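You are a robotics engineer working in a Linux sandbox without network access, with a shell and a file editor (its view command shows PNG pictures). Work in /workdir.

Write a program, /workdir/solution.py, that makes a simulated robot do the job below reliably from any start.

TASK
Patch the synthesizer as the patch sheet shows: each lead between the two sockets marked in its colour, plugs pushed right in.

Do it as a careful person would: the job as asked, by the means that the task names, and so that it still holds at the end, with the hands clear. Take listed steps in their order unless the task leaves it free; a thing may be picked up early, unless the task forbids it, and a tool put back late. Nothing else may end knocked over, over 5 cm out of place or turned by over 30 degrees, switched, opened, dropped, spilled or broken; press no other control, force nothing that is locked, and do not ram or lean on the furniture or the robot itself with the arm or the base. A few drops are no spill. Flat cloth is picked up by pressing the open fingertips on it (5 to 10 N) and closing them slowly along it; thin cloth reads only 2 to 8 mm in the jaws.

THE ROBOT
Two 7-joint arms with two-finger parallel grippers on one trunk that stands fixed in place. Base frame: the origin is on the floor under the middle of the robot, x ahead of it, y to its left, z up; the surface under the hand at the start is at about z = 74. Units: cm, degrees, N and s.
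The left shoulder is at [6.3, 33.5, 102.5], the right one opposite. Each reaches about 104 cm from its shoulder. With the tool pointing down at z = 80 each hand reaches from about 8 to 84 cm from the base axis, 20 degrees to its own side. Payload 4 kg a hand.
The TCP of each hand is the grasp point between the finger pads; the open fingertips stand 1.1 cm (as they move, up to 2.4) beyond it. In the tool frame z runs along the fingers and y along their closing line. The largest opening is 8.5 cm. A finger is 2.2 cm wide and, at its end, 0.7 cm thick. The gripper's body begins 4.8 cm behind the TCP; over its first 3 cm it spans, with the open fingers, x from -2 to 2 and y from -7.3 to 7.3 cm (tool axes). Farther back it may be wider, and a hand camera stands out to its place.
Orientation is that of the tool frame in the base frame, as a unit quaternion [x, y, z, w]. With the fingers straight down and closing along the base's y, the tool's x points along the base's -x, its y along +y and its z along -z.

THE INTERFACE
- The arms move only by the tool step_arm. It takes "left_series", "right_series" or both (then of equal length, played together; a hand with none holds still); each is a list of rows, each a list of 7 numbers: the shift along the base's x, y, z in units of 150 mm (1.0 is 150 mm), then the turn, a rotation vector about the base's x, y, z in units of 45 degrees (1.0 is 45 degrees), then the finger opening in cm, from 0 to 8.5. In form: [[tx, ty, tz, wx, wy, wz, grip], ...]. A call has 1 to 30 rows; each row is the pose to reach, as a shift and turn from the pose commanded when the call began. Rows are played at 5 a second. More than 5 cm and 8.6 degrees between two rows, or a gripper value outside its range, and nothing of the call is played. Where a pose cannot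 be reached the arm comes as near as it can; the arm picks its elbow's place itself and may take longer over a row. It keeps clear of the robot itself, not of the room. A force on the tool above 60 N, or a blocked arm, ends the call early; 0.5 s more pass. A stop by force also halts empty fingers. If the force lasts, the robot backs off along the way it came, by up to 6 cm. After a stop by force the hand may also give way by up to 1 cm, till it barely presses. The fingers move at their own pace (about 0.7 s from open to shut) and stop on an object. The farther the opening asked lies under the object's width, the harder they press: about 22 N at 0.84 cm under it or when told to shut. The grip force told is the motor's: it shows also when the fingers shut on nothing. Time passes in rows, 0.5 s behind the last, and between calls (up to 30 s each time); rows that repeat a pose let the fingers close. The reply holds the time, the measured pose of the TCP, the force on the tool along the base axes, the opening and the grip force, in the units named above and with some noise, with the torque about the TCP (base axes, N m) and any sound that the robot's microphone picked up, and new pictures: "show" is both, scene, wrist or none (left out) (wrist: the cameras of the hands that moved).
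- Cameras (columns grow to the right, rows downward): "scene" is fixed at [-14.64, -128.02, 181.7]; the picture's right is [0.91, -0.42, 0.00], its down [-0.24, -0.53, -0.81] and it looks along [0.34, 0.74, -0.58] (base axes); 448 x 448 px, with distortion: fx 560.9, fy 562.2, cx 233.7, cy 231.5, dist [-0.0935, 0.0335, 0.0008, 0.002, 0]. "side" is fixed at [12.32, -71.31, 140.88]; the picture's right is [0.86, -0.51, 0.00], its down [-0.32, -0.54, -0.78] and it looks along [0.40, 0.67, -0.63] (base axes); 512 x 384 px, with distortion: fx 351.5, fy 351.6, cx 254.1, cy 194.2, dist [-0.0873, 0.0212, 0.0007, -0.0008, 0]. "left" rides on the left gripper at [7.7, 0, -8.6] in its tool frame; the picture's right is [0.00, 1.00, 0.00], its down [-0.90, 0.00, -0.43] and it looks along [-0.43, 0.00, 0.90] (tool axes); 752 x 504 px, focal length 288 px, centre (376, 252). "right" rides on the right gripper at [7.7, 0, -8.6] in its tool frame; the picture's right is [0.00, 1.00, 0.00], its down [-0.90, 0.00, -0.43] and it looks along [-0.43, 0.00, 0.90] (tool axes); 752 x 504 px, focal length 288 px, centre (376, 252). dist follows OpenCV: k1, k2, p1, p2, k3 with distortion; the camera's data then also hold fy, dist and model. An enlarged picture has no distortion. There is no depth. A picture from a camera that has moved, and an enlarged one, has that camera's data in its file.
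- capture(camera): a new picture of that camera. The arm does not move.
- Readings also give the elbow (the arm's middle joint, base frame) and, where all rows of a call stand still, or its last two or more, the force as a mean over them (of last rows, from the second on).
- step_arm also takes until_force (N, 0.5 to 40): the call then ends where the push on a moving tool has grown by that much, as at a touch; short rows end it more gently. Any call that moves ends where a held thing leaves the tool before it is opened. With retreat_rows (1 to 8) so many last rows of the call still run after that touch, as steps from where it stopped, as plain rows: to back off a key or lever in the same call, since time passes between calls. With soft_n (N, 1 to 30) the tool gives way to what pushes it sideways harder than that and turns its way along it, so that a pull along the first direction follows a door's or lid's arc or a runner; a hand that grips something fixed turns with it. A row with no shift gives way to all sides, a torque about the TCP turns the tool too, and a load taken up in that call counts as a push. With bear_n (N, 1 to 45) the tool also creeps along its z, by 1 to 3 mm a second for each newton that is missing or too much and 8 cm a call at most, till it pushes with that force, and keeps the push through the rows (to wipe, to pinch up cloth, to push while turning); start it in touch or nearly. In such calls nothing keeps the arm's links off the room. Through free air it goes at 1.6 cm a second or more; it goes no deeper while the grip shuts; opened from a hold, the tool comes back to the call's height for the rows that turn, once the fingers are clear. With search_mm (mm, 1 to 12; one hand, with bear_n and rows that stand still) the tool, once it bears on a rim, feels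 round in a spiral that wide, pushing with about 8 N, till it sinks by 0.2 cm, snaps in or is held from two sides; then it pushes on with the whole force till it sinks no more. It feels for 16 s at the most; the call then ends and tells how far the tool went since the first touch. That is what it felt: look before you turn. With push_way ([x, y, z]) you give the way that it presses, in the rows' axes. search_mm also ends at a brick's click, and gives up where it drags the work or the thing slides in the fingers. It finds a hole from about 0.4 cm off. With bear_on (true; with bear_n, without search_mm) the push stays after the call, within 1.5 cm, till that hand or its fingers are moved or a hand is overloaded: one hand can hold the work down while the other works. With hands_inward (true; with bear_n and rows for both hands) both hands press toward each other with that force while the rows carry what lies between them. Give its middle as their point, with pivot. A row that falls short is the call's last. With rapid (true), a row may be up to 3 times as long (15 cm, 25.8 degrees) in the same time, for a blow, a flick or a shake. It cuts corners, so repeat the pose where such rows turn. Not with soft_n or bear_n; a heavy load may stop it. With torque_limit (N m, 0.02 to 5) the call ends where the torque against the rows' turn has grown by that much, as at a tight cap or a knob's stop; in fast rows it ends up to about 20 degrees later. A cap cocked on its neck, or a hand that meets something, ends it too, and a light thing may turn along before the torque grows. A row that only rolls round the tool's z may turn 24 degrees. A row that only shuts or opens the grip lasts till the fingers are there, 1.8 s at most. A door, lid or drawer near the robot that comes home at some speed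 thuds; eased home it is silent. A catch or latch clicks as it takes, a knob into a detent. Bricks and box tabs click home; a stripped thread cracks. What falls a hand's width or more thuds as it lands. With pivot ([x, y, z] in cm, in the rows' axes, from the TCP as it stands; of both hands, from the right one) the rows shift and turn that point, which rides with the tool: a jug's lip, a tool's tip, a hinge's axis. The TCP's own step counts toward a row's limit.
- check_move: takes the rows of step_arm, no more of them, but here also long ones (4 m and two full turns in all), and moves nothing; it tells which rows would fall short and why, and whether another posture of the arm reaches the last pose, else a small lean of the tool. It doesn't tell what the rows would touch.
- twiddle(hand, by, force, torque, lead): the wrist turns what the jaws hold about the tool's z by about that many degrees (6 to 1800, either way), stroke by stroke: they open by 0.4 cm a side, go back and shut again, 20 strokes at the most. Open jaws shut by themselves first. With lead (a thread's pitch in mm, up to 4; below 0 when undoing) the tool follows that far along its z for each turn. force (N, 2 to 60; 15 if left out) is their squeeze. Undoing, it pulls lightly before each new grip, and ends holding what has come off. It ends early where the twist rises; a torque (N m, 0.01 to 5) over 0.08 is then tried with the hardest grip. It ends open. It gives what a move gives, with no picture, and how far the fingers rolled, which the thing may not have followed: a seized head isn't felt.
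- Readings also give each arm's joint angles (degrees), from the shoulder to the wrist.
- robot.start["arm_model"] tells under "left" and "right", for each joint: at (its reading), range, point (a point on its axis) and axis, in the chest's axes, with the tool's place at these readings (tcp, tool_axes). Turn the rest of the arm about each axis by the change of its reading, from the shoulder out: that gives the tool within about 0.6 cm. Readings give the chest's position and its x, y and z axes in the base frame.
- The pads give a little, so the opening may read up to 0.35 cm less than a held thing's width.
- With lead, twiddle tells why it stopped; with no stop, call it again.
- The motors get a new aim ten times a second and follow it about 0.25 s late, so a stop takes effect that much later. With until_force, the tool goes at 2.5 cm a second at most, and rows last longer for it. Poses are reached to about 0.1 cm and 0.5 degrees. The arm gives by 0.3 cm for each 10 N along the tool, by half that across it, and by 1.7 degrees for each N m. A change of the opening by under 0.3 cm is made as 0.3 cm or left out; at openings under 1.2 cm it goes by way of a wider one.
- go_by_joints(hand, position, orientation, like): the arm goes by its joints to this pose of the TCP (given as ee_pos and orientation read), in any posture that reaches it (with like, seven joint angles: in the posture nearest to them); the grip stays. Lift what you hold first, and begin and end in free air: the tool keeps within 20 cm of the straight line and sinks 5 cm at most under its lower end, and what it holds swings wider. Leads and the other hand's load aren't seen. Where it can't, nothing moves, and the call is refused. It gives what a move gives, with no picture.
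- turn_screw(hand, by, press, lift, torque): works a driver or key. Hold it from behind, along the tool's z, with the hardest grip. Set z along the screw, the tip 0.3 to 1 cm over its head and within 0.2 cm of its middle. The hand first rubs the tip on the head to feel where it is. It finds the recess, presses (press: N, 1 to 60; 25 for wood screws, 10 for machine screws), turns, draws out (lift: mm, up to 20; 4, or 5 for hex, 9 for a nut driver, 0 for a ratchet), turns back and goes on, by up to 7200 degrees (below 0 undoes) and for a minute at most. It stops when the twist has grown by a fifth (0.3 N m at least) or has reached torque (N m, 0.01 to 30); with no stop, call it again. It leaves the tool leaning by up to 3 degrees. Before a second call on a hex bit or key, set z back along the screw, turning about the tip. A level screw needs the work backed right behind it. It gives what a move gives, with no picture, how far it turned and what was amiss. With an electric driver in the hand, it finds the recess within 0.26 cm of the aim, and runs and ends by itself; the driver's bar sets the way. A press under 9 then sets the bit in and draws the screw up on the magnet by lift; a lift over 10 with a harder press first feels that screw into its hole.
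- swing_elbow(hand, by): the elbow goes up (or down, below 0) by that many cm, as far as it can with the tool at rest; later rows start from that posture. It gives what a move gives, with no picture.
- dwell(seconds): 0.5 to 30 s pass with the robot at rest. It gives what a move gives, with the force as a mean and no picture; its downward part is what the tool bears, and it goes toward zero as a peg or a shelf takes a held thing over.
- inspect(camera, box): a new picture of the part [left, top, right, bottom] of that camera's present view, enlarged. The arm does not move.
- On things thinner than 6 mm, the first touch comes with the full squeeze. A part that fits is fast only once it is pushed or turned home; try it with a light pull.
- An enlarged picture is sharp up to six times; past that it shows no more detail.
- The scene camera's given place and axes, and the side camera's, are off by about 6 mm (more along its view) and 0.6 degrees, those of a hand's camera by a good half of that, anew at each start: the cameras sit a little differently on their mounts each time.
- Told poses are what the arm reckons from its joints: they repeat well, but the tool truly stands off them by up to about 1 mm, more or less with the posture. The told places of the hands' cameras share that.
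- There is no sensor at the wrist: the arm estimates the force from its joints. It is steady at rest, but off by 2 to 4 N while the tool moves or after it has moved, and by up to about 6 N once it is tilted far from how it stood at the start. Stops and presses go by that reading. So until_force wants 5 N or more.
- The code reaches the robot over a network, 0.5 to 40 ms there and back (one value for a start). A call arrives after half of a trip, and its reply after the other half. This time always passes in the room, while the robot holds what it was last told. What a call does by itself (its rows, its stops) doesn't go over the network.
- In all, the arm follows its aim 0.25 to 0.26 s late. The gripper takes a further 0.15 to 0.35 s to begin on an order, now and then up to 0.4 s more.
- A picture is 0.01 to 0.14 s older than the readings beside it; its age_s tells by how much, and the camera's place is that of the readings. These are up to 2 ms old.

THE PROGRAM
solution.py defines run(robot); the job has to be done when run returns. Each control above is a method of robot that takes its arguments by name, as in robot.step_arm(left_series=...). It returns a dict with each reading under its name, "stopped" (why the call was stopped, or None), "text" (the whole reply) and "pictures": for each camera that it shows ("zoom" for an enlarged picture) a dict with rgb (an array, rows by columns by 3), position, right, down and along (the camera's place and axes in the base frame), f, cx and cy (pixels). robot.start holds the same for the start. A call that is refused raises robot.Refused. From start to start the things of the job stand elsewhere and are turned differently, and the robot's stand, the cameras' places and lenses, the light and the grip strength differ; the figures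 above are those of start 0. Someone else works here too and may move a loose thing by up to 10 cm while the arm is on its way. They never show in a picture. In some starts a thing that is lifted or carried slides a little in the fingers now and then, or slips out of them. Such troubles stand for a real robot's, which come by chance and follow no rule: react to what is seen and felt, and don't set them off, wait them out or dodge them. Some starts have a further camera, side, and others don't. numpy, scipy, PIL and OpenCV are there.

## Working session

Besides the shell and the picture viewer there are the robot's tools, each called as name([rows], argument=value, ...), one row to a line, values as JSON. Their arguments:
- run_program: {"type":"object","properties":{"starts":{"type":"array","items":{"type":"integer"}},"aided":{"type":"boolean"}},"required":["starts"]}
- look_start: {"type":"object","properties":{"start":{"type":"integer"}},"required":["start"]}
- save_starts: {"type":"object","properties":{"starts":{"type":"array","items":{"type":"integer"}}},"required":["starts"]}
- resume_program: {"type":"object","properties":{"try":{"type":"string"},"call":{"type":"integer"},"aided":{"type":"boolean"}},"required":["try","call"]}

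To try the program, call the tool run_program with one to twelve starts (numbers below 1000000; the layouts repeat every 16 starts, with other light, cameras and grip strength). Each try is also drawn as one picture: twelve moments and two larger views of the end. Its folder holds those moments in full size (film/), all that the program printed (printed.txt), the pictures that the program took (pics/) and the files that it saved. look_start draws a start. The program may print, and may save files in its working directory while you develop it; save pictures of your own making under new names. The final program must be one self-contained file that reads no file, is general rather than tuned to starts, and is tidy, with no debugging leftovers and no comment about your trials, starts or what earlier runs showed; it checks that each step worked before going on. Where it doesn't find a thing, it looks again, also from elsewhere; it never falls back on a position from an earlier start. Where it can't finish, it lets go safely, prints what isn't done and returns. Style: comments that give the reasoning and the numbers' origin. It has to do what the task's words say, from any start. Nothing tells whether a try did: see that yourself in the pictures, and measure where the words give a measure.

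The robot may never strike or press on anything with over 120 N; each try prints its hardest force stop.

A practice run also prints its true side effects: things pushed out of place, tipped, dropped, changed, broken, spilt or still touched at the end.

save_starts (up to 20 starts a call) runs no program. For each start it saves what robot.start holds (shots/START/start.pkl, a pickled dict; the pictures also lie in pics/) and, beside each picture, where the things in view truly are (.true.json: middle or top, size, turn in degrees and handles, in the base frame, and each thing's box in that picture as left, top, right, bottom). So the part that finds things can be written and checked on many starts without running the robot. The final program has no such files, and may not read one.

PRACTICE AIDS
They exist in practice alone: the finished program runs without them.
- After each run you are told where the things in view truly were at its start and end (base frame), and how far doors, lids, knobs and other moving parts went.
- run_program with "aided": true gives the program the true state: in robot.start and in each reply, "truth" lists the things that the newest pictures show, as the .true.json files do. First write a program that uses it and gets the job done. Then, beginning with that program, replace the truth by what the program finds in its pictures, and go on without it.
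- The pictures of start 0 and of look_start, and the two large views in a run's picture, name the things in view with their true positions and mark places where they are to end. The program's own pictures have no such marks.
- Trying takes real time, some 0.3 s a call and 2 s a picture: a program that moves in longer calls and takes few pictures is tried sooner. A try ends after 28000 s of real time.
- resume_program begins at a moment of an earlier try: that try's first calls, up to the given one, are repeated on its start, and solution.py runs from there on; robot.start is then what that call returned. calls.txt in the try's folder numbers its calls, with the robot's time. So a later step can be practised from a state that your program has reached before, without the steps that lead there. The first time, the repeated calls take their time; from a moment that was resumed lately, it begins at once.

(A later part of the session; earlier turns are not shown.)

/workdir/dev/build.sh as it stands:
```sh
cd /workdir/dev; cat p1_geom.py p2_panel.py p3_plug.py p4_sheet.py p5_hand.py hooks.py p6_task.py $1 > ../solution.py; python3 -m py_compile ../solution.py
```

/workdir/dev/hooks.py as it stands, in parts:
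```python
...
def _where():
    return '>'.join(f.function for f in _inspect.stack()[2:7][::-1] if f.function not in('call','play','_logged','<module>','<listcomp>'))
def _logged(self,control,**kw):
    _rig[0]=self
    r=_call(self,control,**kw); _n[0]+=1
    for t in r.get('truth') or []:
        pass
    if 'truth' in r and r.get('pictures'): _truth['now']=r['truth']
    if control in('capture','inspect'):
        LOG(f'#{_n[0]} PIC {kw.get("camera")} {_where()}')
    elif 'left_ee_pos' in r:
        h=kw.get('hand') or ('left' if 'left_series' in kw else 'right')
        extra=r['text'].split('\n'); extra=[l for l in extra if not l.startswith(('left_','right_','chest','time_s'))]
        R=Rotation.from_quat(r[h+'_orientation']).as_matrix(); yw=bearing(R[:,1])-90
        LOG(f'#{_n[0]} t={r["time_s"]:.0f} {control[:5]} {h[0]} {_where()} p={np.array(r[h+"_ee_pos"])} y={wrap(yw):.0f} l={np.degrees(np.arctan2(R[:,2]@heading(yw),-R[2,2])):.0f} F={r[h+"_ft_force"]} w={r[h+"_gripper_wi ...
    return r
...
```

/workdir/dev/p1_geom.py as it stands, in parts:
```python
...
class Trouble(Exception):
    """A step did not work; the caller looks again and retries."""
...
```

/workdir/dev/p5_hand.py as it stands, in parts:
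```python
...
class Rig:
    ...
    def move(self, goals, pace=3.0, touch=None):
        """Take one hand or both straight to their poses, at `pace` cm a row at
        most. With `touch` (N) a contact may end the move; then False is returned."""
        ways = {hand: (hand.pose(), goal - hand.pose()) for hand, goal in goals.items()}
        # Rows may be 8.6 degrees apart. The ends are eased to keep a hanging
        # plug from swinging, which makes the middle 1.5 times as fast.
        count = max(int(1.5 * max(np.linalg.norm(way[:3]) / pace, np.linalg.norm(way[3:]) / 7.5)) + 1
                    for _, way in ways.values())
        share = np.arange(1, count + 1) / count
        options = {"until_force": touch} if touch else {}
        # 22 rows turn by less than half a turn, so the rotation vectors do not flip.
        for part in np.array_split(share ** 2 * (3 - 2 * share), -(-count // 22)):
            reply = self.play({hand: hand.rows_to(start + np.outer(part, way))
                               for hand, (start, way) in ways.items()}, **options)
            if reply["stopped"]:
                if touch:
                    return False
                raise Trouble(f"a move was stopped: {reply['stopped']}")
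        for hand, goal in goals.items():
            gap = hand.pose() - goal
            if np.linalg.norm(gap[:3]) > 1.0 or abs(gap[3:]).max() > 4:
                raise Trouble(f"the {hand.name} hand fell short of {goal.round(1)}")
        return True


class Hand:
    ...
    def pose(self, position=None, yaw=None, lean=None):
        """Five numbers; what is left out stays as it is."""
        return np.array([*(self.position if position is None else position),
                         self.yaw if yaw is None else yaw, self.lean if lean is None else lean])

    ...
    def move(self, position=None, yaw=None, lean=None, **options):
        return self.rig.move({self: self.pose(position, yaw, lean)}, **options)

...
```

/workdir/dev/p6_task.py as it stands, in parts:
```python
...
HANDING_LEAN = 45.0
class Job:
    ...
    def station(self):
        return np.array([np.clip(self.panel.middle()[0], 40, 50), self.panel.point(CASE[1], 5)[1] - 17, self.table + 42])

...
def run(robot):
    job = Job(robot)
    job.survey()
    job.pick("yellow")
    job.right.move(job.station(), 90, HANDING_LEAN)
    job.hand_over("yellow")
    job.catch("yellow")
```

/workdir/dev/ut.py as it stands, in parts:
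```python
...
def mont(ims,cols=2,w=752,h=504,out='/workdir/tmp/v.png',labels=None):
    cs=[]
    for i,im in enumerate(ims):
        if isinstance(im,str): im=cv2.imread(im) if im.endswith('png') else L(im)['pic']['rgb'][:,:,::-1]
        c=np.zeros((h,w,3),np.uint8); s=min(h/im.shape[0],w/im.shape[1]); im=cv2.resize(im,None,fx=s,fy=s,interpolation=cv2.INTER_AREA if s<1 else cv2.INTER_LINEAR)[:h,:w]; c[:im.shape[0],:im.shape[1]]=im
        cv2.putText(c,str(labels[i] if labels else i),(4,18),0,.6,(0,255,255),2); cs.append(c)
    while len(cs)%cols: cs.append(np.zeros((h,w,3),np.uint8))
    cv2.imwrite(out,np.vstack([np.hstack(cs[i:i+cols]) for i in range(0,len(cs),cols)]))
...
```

```bash
cd /workdir/runs; ls; cut -c1-260 006_start0/log.txt | head -120
```

```text
002_start0
003_start0
004_start0
005_start11
005_start20
005_start3
005_start7
006_start0
#1 t=1 step_ l run>survey>move>move p=[ 54.26   2.26 112.99] y=0 l=0 F=[1.0, 1.6, -2.3] w=8.51 q=[30, 41, -8, 32, 6, 107, 145] el=[30, 20, 135] left joints allow a turn about the tool's z of: [30.0, -340.0]
#2 t=4 step_ l run>survey>move>move p=[ 42.05  22.03 113.07] y=0 l=0 F=[-1.9, 1.6, 0.0] w=8.51 q=[9, 9, -9, 81, 1, 90, 162] el=[12, 32, 144] left joints allow a turn about the tool's z of: [10.0, -340.0]
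#3 PIC left _run_code>run>survey>look
#4 t=6 step_ l run>survey>move>move p=[ 48.69  16.5  107.93] y=0 l=35 F=[-2.3, 5.3, 0.7] w=8.51 q=[18, 1, -15, 109, 28, 43, 130] el=[7, 33, 144] left joints allow a turn about the tool's z of: [40.0, -300.0]
#5 PIC left _run_code>run>survey>look
{'red': [(0, 0), (4, 1)], 'yellow': [(1, 0), (2, 1)], 'green': [(2, 0), (3, 1)], 'blue': [(3, 0), (5, 1)], 'purple': [(4, 0), (5, 0)]}
#6 t=11 step_ l run>survey>move>move p=[42.57 20.46 91.06] y=90 l=0 F=[-0.4, 3.1, -0.6] w=0.0 q=[16, 20, -4, 109, 2, 51, 69] el=[20, 30, 142] left joints allow a turn about the tool's z of: [180.0, -320.0]
#7 t=13 step_ l survey>shift>move>move p=[42.54 20.45 83.07] y=90 l=0 F=[-0.5, 1.2, -0.4] w=0.0 q=[16, 29, -4, 115, 4, 36, 68] el=[26, 28, 139] left joints allow a turn about the tool's z of: [170.0, -310.0]
#8 t=17 step_ l survey>shift>move>move p=[42.52 20.45 81.57] y=90 l=0 F=[0.5, 2.6, 1.0] w=0.0 q=[16, 30, -4, 116, 4, 33, 67] el=[27, 28, 139] left joints allow a turn about the tool's z of: [170.0, -310.0] | stopped in row 16 (left hand): the force on the tool
  touch 79.16999999999999
#9 t=19 step_ l survey>shift>move>move p=[42.53 20.49 93.6 ] y=90 l=0 F=[-0.9, 2.0, -1.5] w=8.51 q=[14, 18, -6, 107, 3, 55, 69] el=[19, 30, 142] left joints allow a turn about the tool's z of: [170.0, -320.0]
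#10 t=22 step_ l sight>aim>move>move p=[ 46.88  22.87 101.34] y=28 l=-10 F=[-0.4, 2.5, -1.9] w=8.51 q=[-3, 24, -19, 84, 1, 80, 137] el=[23, 35, 141] left joints allow a turn about the tool's z of: [90.0, -360.0]
#11 PIC left run>survey>sight>look
  sight 0.8321637511253357 12
#12 t=25 step_ l sight>aim>move>move p=[40.65 14.42 96.98] y=73 l=25 F=[-0.2, 1.3, 1.2] w=8.51 q=[47, 24, 2, 97, 22, 73, 53] el=[18, 21, 141] left joints allow a turn about the tool's z of: [160.0, -320.0]
#13 PIC left run>survey>sight>look
  sight 0.7305604815483093 10
#14 t=29 step_ l sight>aim>move>move p=[39.98 21.32 94.03] y=163 l=-0 F=[0.7, 2.6, -1.8] w=8.51 q=[33, 14, 18, 112, -5, 54, 3] el=[15, 28, 143] left joints allow a turn about the tool's z of: [180.0, -250.0]
#15 PIC left run>survey>sight>look
  sight 0.6725735068321228 12
#16 t=32 step_ l sight>aim>move>move p=[45.91 22.34 99.61] y=-151 l=15 F=[-0.4, 0.5, -1.7] w=8.51 q=[26, 26, 28, 86, -19, 84, -24] el=[23, 25, 140] left joints allow a turn about the tool's z of: [270.0, -190.0]
#17 PIC left run>survey>sight>look
  sight 0.7476308941841125 12
  mount left [-0.21791, 0.10117, 0.08882, -0.00185, 0.00155, 0.00117] [44.   33.51 79.17] -16.659084230676637 0.20514156764368918
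#18 t=37 step_ l run>survey>move>move p=[ 48.86  32.1  117.16] y=120 l=0 F=[-0.2, 1.0, -0.2] w=8.51 q=[11, 16, 14, 64, -4, 100, 62] el=[18, 31, 143] left joints allow a turn about the tool's z of: [120.0, -270.0]
#19 t=38 step_ r run>survey>move>move p=[ 48.15 -40.53 108.01] y=0 l=0 F=[-0.8, 0.3, -0.3] w=8.51 q=[35, 26, 70, 83, -24, 88, -145] el=[22, -23, 140] right joints allow a turn about the tool's z of: [60.0, -350.0]
#20 t=41 step_ r sight>aim>move>move p=[ 44.3  -13.66 103.25] y=37 l=12 F=[0.9, -0.1, -1.4] w=8.51 q=[76, 14, 64, 102, -20, 62, -149] el=[10, -23, 143] right joints allow a turn about the tool's z of: [70.0, -340.0]
#21 t=44 step_ r sight>aim>move>move p=[40.62 13.24 98.67] y=73 l=25 F=[0.6, -1.3, -1.1] w=8.51 q=[74, 28, 40, 93, -42, 50, -124] el=[12, -14, 140] right joints allow a turn about the tool's z of: [60.0, -360.0]
#22 PIC right run>survey>sight>look
  sight 0.6472782492637634 10
#23 t=48 step_ r sight>aim>move>move p=[45.09 17.66 95.76] y=134 l=20 F=[-0.4, -0.1, -0.4] w=8.51 q=[51, 50, 22, 50, -37, 86, -78] el=[27, -8, 129] right joints allow a turn about the tool's z of: [100.0, -280.0]
#24 PIC right run>survey>sight>look
  sight 0.5964230298995972 12
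  mount right [0.40893, -0.24536, 0.98879, 0.0016, 0.00621, -0.00319] [44.08 33.49 79.21] -16.661045752337444 0.17371344659059906
#25 t=53 step_ r pick>aim>move>move p=[ 44.16 -23.58 106.48] y=180 l=-5 F=[0.1, 0.5, -1.1] w=8.51 q=[39, 8, 29, 95, -3, 73, -11] el=[11, -29, 144] right joints allow a turn about the tool's z of: [170.0, -190.0]
#26 t=54 swing r _run_code>run>pick>raise_elbow p=[ 44.17 -23.54 106.47] y=180 l=-5 F=[0.2, 0.4, -1.1] w=8.51 q=[39, 8, 29, 95, -3, 73, -11] el=[11, -29, 144] right hand out of reach, approached as far as the arm can: row 1
#27 PIC right _run_code>run>pick>look
  found [(np.float64(0.85), array([ 34.17, -17.09,  75.06]), 180), (np.float64(0.93), array([ 34.22, -13.29,  75.19]), -180)]
#28 t=59 step_ r run>pick>move>move p=[ 39.65 -20.86 100.07] y=-86 l=-2 F=[0.2, -0.5, -0.3] w=2.24 q=[30, 9, 15, 105, -5, 65, 80] el=[12, -30, 144] right joints allow a turn about the tool's z of: [320.0, -100.0]
#29 t=63 step_ r run>pick>move>move p=[ 35.64 -18.25  94.24] y=0 l=-0 F=[1.1, -0.4, -0.1] w=2.24 q=[28, 11, 3, 116, 0, 54, 154] el=[13, -30, 144] right joints allow a turn about the tool's z of: [360.0, -20.0]
#30 PIC right _run_code>run>pick>look_closely
#31 t=64 step_ r run>pick>move>move p=[35.48 -8.27 94.17] y=0 l=-0 F=[0.8, 0.3, 0.0] w=2.24 q=[40, 17, 1, 107, 0, 56, 140] el=[16, -25, 143] right joints allow a turn about the tool's z of: [360.0, -40.0]
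#32 PIC right _run_code>run>pick>look_closely
  plug [ 34.13 -12.98  74.26] [-1.   -0.01 -0.  ] 0.9122807017543859
   true [37.6, -13.0, 74.7] 90.0 90 err [ 0.23  0.05 -0.44] est tilt 89.9 bearing -179
#33 t=67 step_ r run>pick>move>move p=[ 35.49 -12.99  79.08] y=0 l=0 F=[0.3, -0.3, -0.6] w=2.24 q=[34, 31, 0, 123, -1, 25, 148] el=[25, -21, 138] right joints allow a turn about the tool's z of: [360.0, -100.0]
#34 t=69 step_ r run>pick>move>move p=[ 35.55 -12.97  76.66] y=0 l=-0 F=[1.9, -0.2, 0.2] w=2.24 q=[34, 35, 0, 123, 0, 22, 147] el=[26, -20, 137] right joints allow a turn about the tool's z of: [360.0, -100.0]
#35 t=71 step_ r run>pick>set_grip>rest p=[ 35.55 -12.97  76.66] y=0 l=-0 F=[1.8, -0.2, 0.3] w=0.63 q=[34, 35, 0, 123, 0, 22, 147] el=[26, -20, 137] right joints allow a turn about the tool's z of: [360.0, -100.0]
#36 t=72 step_ r pick>shift>move>move p=[ 35.56 -12.97  82.74] y=0 l=-0 F=[0.2, 0.1, -0.1] w=0.63 q=[34, 26, 1, 121, -1, 33, 147] el=[22, -23, 140] right joints allow a turn about the tool's z of: [360.0, -100.0]
#37 t=76 step_ r run>pick>move>move p=[ 32.54 -12.96 112.03] y=0 l=0 F=[0.2, -0.2, -1.6] w=0.63 q=[34, 2, -3, 90, 0, 87, 144] el=[8, -32, 144] right joints allow a turn about the tool's z of: [320.0, -30.0]
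#38 t=80 step_ r run>move>move p=[ 36.21 -13.13 113.14] y=-74 l=12 F=[0.3, 0.5, -1.4] w=0.63 q=[44, 10, 1, 81, 11, 94, 64] el=[12, -28, 144] right joints allow a turn about the tool's z of: [240.0, -110.0]
#39 t=83 step_ r run>move>move p=[ 39.38 -13.35 114.05] y=-139 l=23 F=[-0.7, -0.7, -0.5] w=0.63 q=[37, 27, 7, 58, 2, 117, 12] el=[22, -22, 140] right hand out of reach, approached as far as the arm can: row 10 (row 10: joint 6 at its end (1 is at the shoulder)
```

```bash
cd /workdir/dev; cat lib0.py e1.py e2.py e3.py e4.py; ls /workdir /workdir/tmp /workdir/runs/006_start0 /workdir/runs/006_start0/pics; cat /workdir/shots/0/pics/000_side.true.json | head -c 1500
```

```text
import numpy as np, cv2, pickle, time
from scipy.spatial.transform import Rotation as Rot
np.set_printoptions(precision=2, suppress=True, linewidth=160)
UP=np.array([0,0,1.])
def unit(v):
    v=np.asarray(v,float); return v/np.linalg.norm(v)
def rot(axis,deg): return Rot.from_rotvec(unit(axis)*np.radians(deg)).as_matrix()
DOWN=np.diag([-1.,1,-1])
def tool(yaw,lean):
    """lean>0: tool points forward (+x at yaw 0), camera low."""
    return rot(UP,yaw)@rot([0,1,0],-lean)@DOWN
class Bot:
    def __init__(s,robot):
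        s.r=robot; s.last=robot.start; s.grip={h:robot.start[h+'_gripper_width'] for h in('left','right')}
        for h in s.grip: s.grip[h]=min(8.5,s.grip[h])
        s.log=[]
    def take(s,r):
        if 'left_ee_pos' in r: s.last=r
        return r
    def pose(s,h):
        return np.array(s.last[h+'_ee_pos'],float),Rot.from_quat(s.last[h+'_orientation']).as_matrix()
    def rows(s,h,p,R,g,n):
        p0,R0=s.pose(h); w=Rot.from_matrix(R@R0.T).as_rotvec(degrees=True)
        return [[*((p-p0)*k/n/15),*(w*k/n/45),g] for k in range(1,n+1)]
    def move(s,h,p=None,R=None,g=None,step=2.5,turn=6,hold=0,**kw):
        p0,R0=s.pose(h)
        p=p0 if p is None else np.array(p,float); R=R0 if R is None else R
        if g is not None: s.grip[h]=g
        while True:
            p0,R0=s.pose(h)
            a=np.degrees(Rot.from_matrix(R@R0.T).magnitude())
            n=max(1,int(np.ceil(max(np.linalg.norm(p-p0)/step,a/turn))))
            rows=s.rows(h,p,R,s.grip[h],n)
            rows+= [rows[-1]]*hold
            r=s.take(s.r.step_arm(**{h+'_series':[list(map(float,x)) for x in rows[:30]]},**kw))
            if r['stopped'] or len(rows)<=30+hold: break
        p1,R1=s.pose(h)
        print(h,'->',p1,'err %.2f %.1f'%(np.linalg.norm(p1-p),np.degrees(Rot.from_matrix(R@R1.T).magnitude())),'F',r[h+'_ft_force'],'w',r[h+'_gripper_width'],r[h+'_grip_force'],'q',r[h+'_joint angles'],r['stopped'])
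        return r
    def cap(s,cam,name=None,box=None):
        r=s.r.capture(camera=cam) if box is None else s.r.inspect(camera=cam,box=[int(x) for x in box])
        pic=list(r['pictures'].values())[0]
        if name:
            pickle.dump(dict(pic=pic,last={k:v for k,v in s.last.items() if k!='pictures'},truth=r.get('truth')),open(name+'.pkl','wb'))
        return pic,r
def run(robot):
    import os
    print(os.getcwd(), os.listdir('.'), os.path.exists('/workdir/dev'))
    b=Bot(robot)
    t=time.time()
    b.move('left',[44,15,100],tool(0,0))
    pic,r=b.cap('left','a0'); print(r['text']); print(r.keys())
    b.move('left',[44,15,92],tool(-15,0))
    b.cap('left','a1')
    b.move('left',[40,15,92],tool(-15,25))
    b.cap('left','a2')
    b.move('left',[44,15,105],tool(0,0))
    b.move('right',[43.4,-33.7,84],tool(0,0))
    b.cap('right','a3')
    b.cap('right','a4',[276,120,476,320])
    b.move('right',[43.4,-33.7,84],tool(0,0),g=1.4,hold=4)
    b.cap('right','a5')
    b.cap('side','a6',[220,170,370,320])
    print(time.time()-t)
def look(frm,to):
    """tool pose whose camera at frm looks at to; camera above the fingers"""
    al=unit(np.array(to,float)-frm); right=unit(np.cross(UP,al)); down=np.cross(al,right)
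    Rc=np.c_[right,down,al]; Tc=np.c_[[0,1,0],[-.9,0,-.43],[-.43,0,.9]]; 
    R=Rot.from_matrix(Rc@np.linalg.inv(Tc)).as_matrix()
    return np.array(frm)-R@[7.7,0,-8.6],R
def grasp_pose(tip,a,phi,back=4.6,clear=.15):
    c,s=np.cos(np.radians(phi)),np.sin(np.radians(phi))
    z=c*a-s*UP; x=s*a+c*UP; R=np.c_[x,np.cross(z,x),z]
    corner=tip-a*back; corner[2]=74+clear
    return corner-R@[-1.1,0,2.35],R
def show(r,name):
    for t in r.get('truth') or []:
        if name in t['name']: print('   ',{k:v for k,v in t.items() if k not in('box','size')})
def run(robot):
    b=Bot(robot)
    p,R=look(np.array([30,5,100.]),[42,-30,82]);
    r=b.take(robot.go_by_joints(hand='left',position=[45,0,100],orientation=Rot.from_matrix(tool(-80,45)).as_quat().tolist())); print(r['text'])
    a=rot(UP,-2)@np.array([-1.,0,0])
    tip=np.array([43.5,-31.7,74.7])+3.7*a
    p,R=grasp_pose(tip,a,40)
    b.move('right',p+[0,0,8],R,g=2.6)
    b.cap('right','b0')
    b.move('right',p,R,step=1,until_force=6)
    b.cap('left','b1',[226,100,526,300])
    b.move('right',p,R,g=0,hold=4)
    show(b.cap('right','b2')[1],'red')
    b.move('right',p+[0,0,8],R)
    show(b.cap('left','b3',[176,50,576,320])[1],'red')
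    b.move('right',p+[0,0,14],tool(0,40))
    show(b.cap('left','b4',[176,50,576,320])[1],'red')
    b.cap('right','b5')
    b.move('right',p+[0,0,30],tool(0,40))
    show(b.cap('left','b6')[1],'red')
    b.move('right',p+[0,0,8],tool(0,40))
    show(b.cap('left','b7',[176,50,576,320])[1],'red')
def axial(point,a,u,beta,pad=1.2):
    c,s=np.cos(np.radians(beta)),np.sin(np.radians(beta))
    z=c*a-s*u; x=s*a+c*u; R=np.c_[x,np.cross(z,x),z]
    return point-pad*z,R
def show(r,name):
    for t in r.get('truth') or []:
        if name in t['name'] and 'plug' in t['name']: print('   ',{k:v for k,v in t.items() if k not in('box','size','foot_top_z')})
def zoomat(b,cam,P,name,half=60):
    pic=b.r.start['pictures'][cam]; d=np.array(P)-pic['position']; z=d@pic['along']
    u,v=pic['cx']+pic['f']*(d@pic['right'])/z,pic['cy']+pic['f']*(d@pic['down'])/z
    return b.cap(cam,name,[u-half*1.3,v-half,u+half*1.3,v+half])
def run(robot):
    b=Bot(robot)
    a=rot(UP,2)@np.array([-1.,0,0])
    tip=np.array([43.5,-31.7,74.7])+3.7*a
    p=tip-1.4*a; p[2]=76.55; R=tool(2,0)
    b.move('right',p+[0,0,5],R,g=2.0)
    b.move('right',p,R,step=1,until_force=6)
    b.move('right',p,R,g=0,hold=4)
    show(b.cap('right','c0')[1],'red')
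    b.move('right',p+[0,0,8],R)
    H=np.array([40,-22,90.]); RH=tool(90,45)
    b.move('right',H,RH)
    a=RH[:,0]; u=-RH[:,2]
    tip=H+RH@[1.4,0,1.85]
    print('pred centre',tip-3.7*a)
    p,R=axial(tip-4.9*a,a,u,20)
    b.move('left',p-12*R[:,2],R,g=3.5)
    show(b.cap('left','c1')[1],'red')
    b.move('left',p,R,step=1,until_force=6)
    show(b.cap('left','c2')[1],'red')
    zoomat(b,'side',H+[0,2,3],'c3')
    b.move('left',p,R,g=0,hold=4)
    b.move('right',H,RH,g=3,hold=3)
    b.move('right',H-8*RH[:,2],RH)
    show(b.cap('left','c4')[1],'red')
    b.move('left',p+[0,5,0],tool(90,20))
    show(zoomat(b,'side',H+[0,2,-3],'c5',80)[1],'red')
def joints(b,h,p,R,like):
    r=b.take(b.r.go_by_joints(hand=h,position=list(map(float,p)),orientation=Rot.from_matrix(R).as_quat().tolist(),like=like))
    print(h,r[h+'_joint angles'],r[h+'_elbow'],r['time_s'],r['stopped'])
def run(robot):
    b=Bot(robot)
    b.move('left',[42,22,113],tool(0,0),g=8.5)
    b.cap('left','L0')
    b.move('left',[46,18,108],tool(0,35))
    b.cap('left','L1')
    b.move('left',[42,26,106],tool(90,0))
    b.cap('left','L2')
    b.move('left',[42,16,106],tool(90,25))
    b.cap('left','L3')
    b.move('left',[36,22,106],tool(175,0))
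    b.cap('left','L4')
    b.move('left',[32,32,118],tool(90,0))
    joints(b,'right',[44,-22,108],tool(20,0),[20,25,10,90,0,70,-140])
    b.move('right',[44,-22,108],tool(0,0))
    b.cap('right','R0')
    b.move('right',[42,5,100],tool(90,25))
    b.cap('right','R1')
    b.move('right',[42,5,102],tool(30,10))
    b.cap('right','R2')
    b.move('right',[38,5,102],tool(150,10))
    b.cap('right','R3')
/workdir:
__pycache__
dev
pics
runs
shots
solution.py
start0
tmp

/workdir/runs/006_start0:
calls.txt
film
film.png
log.txt
pics
printed.txt
solution.py

/workdir/runs/006_start0/pics:
000_left.json
000_left.png
000_right.json
000_right.png
000_scene.json
000_scene.png
000_side.json
000_side.png
003_left.json
003_left.png
006_left.json
006_left.png
014_left.json
014_left.png
017_left.json
017_left.png
019_left.json
019_left.png
022_left.json
022_left.png
029_right.json
029_right.png
031_right.json
031_right.png
035_right.json
035_right.png
039_zoom.json
039_zoom.png
042_zoom.json
042_zoom.png

/workdir/tmp:
m_left0.png
m_left1.png
m_right0.png
m_right1.png
m_scene.png
mont.py
v.png
{"time_s": 0.0, "things": [{"name": "red patch lead", "centre": [54.5, -33.8, 74.4], "corners": [[46.8, -35.7, 74.7], [60.1, -36.0, 74.2], [60.5, -32.1, 74.2], [47.0, -31.8, 74.7]], "top_z": 74.7, "box": [296, 253, 350, 286]}, {"name": "red plug", "centre": [43.3, -35.6, 74.7], "size": [1.4, 1.4, 7.4], "yaw": -92.0, "tilt": 90, "foot_top_z": [74.0, 75.4], "box": [277, 286, 307, 301]}, {"name": "red plug", "centre": [43.5, -31.7, 74.7], "size": [1.4, 1.4, 7.4], "yaw": 88.0, "tilt": 90, "foot_top_z": [74.0, 75.4], "box": [269, 273, 296, 288]}, {"name": "yellow patch lead", "centre": [48.7, -15.0, 74.3], "corners": [[41.1, -13.0, 74.7], [41.1, -17.0, 74.7], [54.2, -17.1, 74.2], [54.2, -12.8, 74.2]],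 "top_z": 74.7, "box": [236, 218, 286, 244]}, {"name": "yellow plug", "centre": [37.6, -17.0, 74.7], "size": [1.4, 1.4, 7.4], "yaw": -90.0, "tilt": 90, "foot_top_z": [74.0, 75.4], "box": [217, 243, 244, 256]}, {"name": "yellow plug", "centre": [37.6, -13.0, 74.7], "size": [1.4, 1.4, 7.4], "yaw": 90.0, "tilt": 90, "foot_top_z": [74.0, 75.4], "box": [210, 233, 236, 245]}, {"name": "green patch lead", "centre": [45.9, -7.5, 74.3], "corners": [[38.2, -5.7, 74.7], [38.3, -9.7, 74.7], [51.8, -9.1, 74.2], [51.4, -5.2, 74.2]], "top_z": 74.7, "box": [213, 205, 263, 231]}, {"name": "green plug", "centre": [34.8, -9.7, 74.7], "size": [1.4, 1.4, 7.4], "yaw": -89.0, "tilt": 90, "foot_top_z": [74.0, 75.4], "box": [194, 229, 221, 242]}, {"name": "green plug", "centre": [34.7, -5.8, 74.7], "size": [1
```

View /workdir/start0/pics/000_side.png

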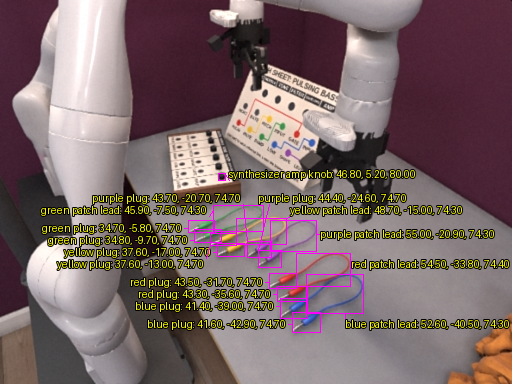

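```bash
cd /workdir/dev; python3 - <<'E'
s=open('p5_hand.py').read()
old=s[s.index("            if reply[\"stopped\"]:"):s.index("        return True\n")]
new='''            if reply["stopped"]:
                if touch:
                    return False
                raise Trouble(f"a move was stopped: {reply['stopped']}")
            for hand, (start, way) in ways.items():
                gap = hand.pose() - start - part[-1] * way
                if np.linalg.norm(gap[:3]) > 1.0 or abs(gap[3:]).max() > 4:
                    raise Trouble(f"the {hand.name} hand fell short of {(start + way).round(1)}")
'''
s=s.replace(old,new)
open('p5_hand.py','w').write(s)
s=open('p6_task.py').read()
s=s.replace("    job.right.move(job.station(), 90, HANDING_LEAN)\n","    job.right.move(job.station(), 90, 0)\n    job.right.move(job.station(), 90, HANDING_LEAN)\n")
open('p6_task.py','w').write(s)
s=open('hooks.py').read()
s=s.replace("if not l.startswith(('left_','right_','chest','time_s'))]","if not l.startswith(('left_','right_','chest','time_s')) and 'joints allow' not in l]")
s=s.replace("'_logged','<module>','<listcomp>')","'_logged','<module>','<listcomp>','_run_code','run','move')")
open('hooks.py','w').write(s)
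E
sh build.sh
```

```text
(no output)
```

run_program(starts=[0], aided=true)

```text
start 0: the program ran to its end; ended at 121 s after 66 calls; force stops 0; side effects: yellow lead b is still touched; picture: runs/007_start0/film.png
truly, at the start (base frame, cm): red patch lead middle [54.5, -33.8, 74.4]; red plug middle [43.3, -35.6, 74.7], turned -92.0 degrees; red plug middle [43.5, -31.7, 74.7], turned 88.0 degrees; yellow patch lead middle [48.7, -15.0, 74.3]; yellow plug middle [37.6, -17.0, 74.7], turned -90.0 degrees; yellow plug middle [37.6, -13.0, 74.7], turned 90.0 degrees; green patch lead middle [45.9, -7.5, 74.3]; green plug middle [34.8, -9.7, 74.7], turned -89.0 degrees; green plug middle [34.7, -5.8, 74.7], turned 92.0 degrees; blue patch lead middle [52.6, -40.5, 74.3]; blue plug middle [41.6, -42.9, 74.7], turned -86.0 degrees; blue plug middle [41.4, -39.0, 74.7], turned 94.0 degrees; purple patch lead middle [55.0, -20.9, 74.3]; purple plug middle [44.4, -24.6, 74.7], turned -81.0 degrees; purple plug middle [43.7, -20.7, 74.7], turned 99.0 degrees; synthesizer amp knob middle [46.8, 5.2, 80.0], turned to 135.0 degrees (shut 0.0, open 270.0)
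truly, at the end (base frame, cm): red patch lead middle [54.5, -33.8, 74.4]; red plug middle [43.3, -35.6, 74.7], turned -92.0 degrees; red plug middle [43.5, -31.7, 74.7], turned 88.0 degrees; yellow patch lead middle [41.7, -10.1, 106.1]; yellow plug middle [40.7, -9.3, 87.0], turned 23.0 degrees; yellow plug middle [46.9, -7.2, 115.5], turned -160.0 degrees; green patch lead middle [45.9, -7.5, 74.3]; green plug middle [34.8, -9.7, 74.7], turned -89.0 degrees; green plug middle [34.7, -5.8, 74.7], turned 92.0 degrees; blue patch lead middle [52.6, -40.5, 74.3]; blue plug middle [41.6, -42.9, 74.7], turned -86.0 degrees; blue plug middle [41.4, -39.0, 74.7], turned 94.0 degrees; purple patch lead middle [55.0, -20.9, 74.3]; purple plug middle [44.4, -24.6, 74.7], turned -81.0 degrees; purple plug middle [43.7, -20.7, 74.7], turned 100.0 degrees; synthesizer amp knob middle [46.8, 5.2, 80.0], turned to 135.0 degrees (shut 0.0, open 270.0)
truly, parts that move: synthesizer amp knob turns from 0 (shut) to 270 (open) degrees: 135 at the start, 135 to 135 on the way, 135 at the end; synthesizer tone knob turns from 0 (shut) to 270 (open) degrees: 135 at the start, 135 to 135 on the way, 135 at the end; synthesizer filter knob turns from 0 (shut) to 270 (open) degrees: 135 at the start, 135 to 135 on the way, 135 at the end; synthesizer envelope knob turns from 0 (shut) to 270 (open) degrees: 135 at the start, 135 to 135 on the way, 135 at the end; synthesizer clock knob turns from 0 (shut) to 270 (open) degrees: 135 at the start, 135 to 135 on the way, 135 at the end
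```

```bash
cd /workdir/runs/007_start0; tail -n +47 log.txt | cut -c1-210; cd /workdir/dev; python3 -c "
from ut import *
f=sorted(glob.glob('../runs/007_start0/pics/*zoom.png'))[2:]
print(f)
mont(f,3,460,350,labels=[x[-12:-9] for x in f])"
```

```text
#34 t=68 step_ r pick p=[ 35.49 -13.    79.13] y=-0 l=-0 F=[-0.1, -0.1, -0.5] w=2.24 q=[34, 32, 0, 122, 0, 26, 146] el=[25, -21, 138] 
#35 t=70 step_ r pick p=[ 35.55 -12.95  76.64] y=-0 l=-0 F=[0.5, 1.4, -1.1] w=2.24 q=[33, 35, -1, 123, 0, 22, 146] el=[27, -20, 137] 
#36 t=72 step_ r pick>set_grip>rest p=[ 35.55 -12.95  76.64] y=0 l=-0 F=[0.4, 1.0, -1.2] w=0.63 q=[33, 35, -1, 123, 0, 22, 146] el=[27, -20, 137] 
#37 t=73 step_ r pick>shift p=[ 35.63 -12.94  82.75] y=0 l=-0 F=[1.1, -0.5, -1.3] w=0.63 q=[34, 27, 1, 120, 0, 33, 147] el=[22, -23, 140] 
#38 t=77 step_ r pick p=[ 32.56 -12.93 112.01] y=0 l=-0 F=[0.3, 0.8, -1.5] w=0.63 q=[33, 3, -4, 90, 0, 87, 143] el=[8, -32, 145] 
#39 t=81 step_ r  p=[ 36.27 -13.1  113.03] y=-74 l=-0 F=[0.7, -0.2, -1.5] w=0.63 q=[34, 7, 1, 84, 0, 90, 73] el=[10, -31, 144] 
#40 t=85 step_ r  p=[ 42.53 -13.44 115.05] y=158 l=-0 F=[-0.9, -0.1, 0.2] w=0.63 q=[42, 14, 20, 72, -4, 95, -46] el=[14, -26, 143] 
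#41 t=89 step_ r  p=[ 45.98 -13.49 116.08] y=90 l=0 F=[0.1, 0.2, -0.8] w=0.63 q=[46, 20, 33, 64, -11, 100, -106] el=[16, -23, 142] 
#42 t=92 step_ r  p=[ 45.98 -13.68 116.15] y=90 l=45 F=[1.1, -0.3, -2.6] w=0.59 q=[21, 13, 33, 88, -51, 92, -75] el=[16, -30, 143] 
#43 t=96 step_ l hand_over p=[ 46.03  -5.33 126.31] y=90 l=-24 F=[1.4, 2.4, -1.3] w=3.96 q=[33, 29, 0, 32, -20, 105, 50] el=[23, 23, 139] 
#44 PIC left hand_over>look_closely
  handing [-0.1  -0.65 -0.25] 1.5405028567659587 0.9489603024574669
   true [46.0, -10.8, 116.3] 91.0 45 err [-0.11 -0.1  -0.54] est tilt 45.4 bearing -90
#45 t=98 step_ l hand_over p=[ 45.85  -8.18 120.33] y=90 l=-26 F=[-0.2, 2.1, -3.0] w=3.96 q=[34, 26, -1, 50, -20, 89, 52] el=[21, 23, 140] 
#46 t=100 step_ l hand_over p=[ 45.9   -9.63 117.78] y=90 l=-26 F=[0.6, 4.2, -2.7] w=3.96 q=[37, 26, 1, 54, -21, 85, 53] el=[21, 22, 140] 
#47 t=102 step_ l hand_over>set_grip>rest p=[ 45.92  -9.62 117.79] y=90 l=-26 F=[1.1, 4.1, -2.4] w=1.39 q=[37, 26, 1, 54, -21, 85, 53] el=[21, 22, 140] 
#48 t=104 step_ r hand_over>set_grip>rest p=[ 45.94 -13.62 116.12] y=90 l=45 F=[0.6, -0.1, -3.2] w=2.48 q=[22, 13, 33, 88, -51, 92, -75] el=[16, -30, 143] 
#49 t=105 step_ r hand_over>shift p=[ 45.94 -17.89 120.41] y=90 l=45 F=[0.5, -0.3, -2.1] w=2.48 q=[16, 13, 34, 81, -51, 101, -76] el=[16, -31, 143] 
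#50 PIC left hand_over>measure_grip>look_closely
  grip [1.4  0.13 5.84] [0.3  0.01 0.95] 0.861878453038674
   true [45.9, -10.8, 116.2] 91.0 45 err [-0.1  -0.09 -0.38] est tilt 43.1 bearing -90
#51 t=108 step_ l catch p=[ 45.92  -8.49 117.34] y=149 l=-23 F=[-1.5, 3.0, -0.9] w=1.39 q=[59, 21, 16, 62, 0, 76, -14] el=[14, 20, 142] 
#52 t=111 step_ l catch p=[ 45.97  -7.61 117.06] y=-160 l=-20 F=[-0.1, 2.4, -0.7] w=1.39 q=[66, 34, 27, 41, 3, 99, -64] el=[16, 11, 137] 
#53 t=114 step_ r catch p=[ 41.56 -23.22  96.25] y=90 l=60 F=[0.6, -1.5, -1.7] w=3.99 q=[-2, 35, 34, 116, -60, 93, -20] el=[30, -34, 137] 
#54 t=116 step_ r catch p=[ 37.67 -20.32  85.33] y=90 l=90 F=[1.9, -1.7, -3.3] w=3.99 q=[-19, 71, 14, 116, -65, 100, 12] el=[44, -47, 116] 
#55 PIC right catch>look_closely
   true [40.7, -9.3, 87.0] 23.0 2
   true [46.9, -7.2, 115.5] -160.0 39
#56 t=117 step_ r catch p=[ 45.55 -20.26  85.27] y=90 l=90 F=[-0.1, -2.4, -3.8] w=3.99 q=[-19, 71, 8, 102, -69, 100, -3] el=[43, -46, 116] 
#57 PIC right catch>look_closely
   true [40.7, -9.3, 87.0] 23.0 2
   true [46.9, -7.2, 115.5] -160.0 39
#58 t=118 step_ r catch>rest p=[ 45.57 -20.28  85.27] y=90 l=90 F=[-0.1, -2.8, -3.7] w=3.99 q=[-19, 71, 8, 102, -69, 100, -3] el=[43, -46, 116] 
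#59 PIC right catch>look_closely
   true [40.7, -9.3, 87.0] 23.0 2
   true [46.9, -7.2, 115.5] -160.0 39
#60 t=119 step_ r catch>rest p=[ 45.57 -20.28  85.27] y=90 l=90 F=[-0.2, -2.7, -3.9] w=3.99 q=[-19, 71, 8, 102, -69, 100, -3] el=[43, -46, 116] 
#61 PIC right catch>look_closely
   true [40.7, -9.3, 87.0] 23.0 2
   true [46.9, -7.2, 115.5] -160.0 39
#62 t=120 step_ r catch>rest p=[ 45.57 -20.28  85.27] y=90 l=90 F=[0.2, -2.8, -3.6] w=3.99 q=[-19, 71, 8, 102, -69, 100, -3] el=[43, -46, 116] 
#63 PIC right catch>look_closely
   true [40.7, -9.3, 87.0] 23.0 2
   true [46.9, -7.2, 115.5] -160.0 39
#64 t=121 step_ r catch>rest p=[ 45.57 -20.28  85.27] y=90 l=90 F=[0.2, -2.8, -3.6] w=3.99 q=[-19, 71, 8, 102, -69, 100, -3] el=[43, -46, 116] 
#65 PIC right catch>look_closely
   true [40.7, -9.3, 87.0] 23.0 2
   true [46.9, -7.2, 115.5] -160.0 39
[41.59 -9.28 86.62]
#66 PIC side catch>SNAP
['../runs/007_start0/pics/058_zoom.png', '../runs/007_start0/pics/065_zoom.png', '../runs/007_start0/pics/072_zoom.png', '../runs/007_start0/pics/074_zoom.png', '../runs/007_start0/pics/076_zoom.png', '../runs/007_start0/pics/078_zoom.png', '../runs/007_start0/pics/081_zoom.png', '../runs/007_start0/pics/083_zoom.png', '../runs/007_start0/pics/084_zoom.png']
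```

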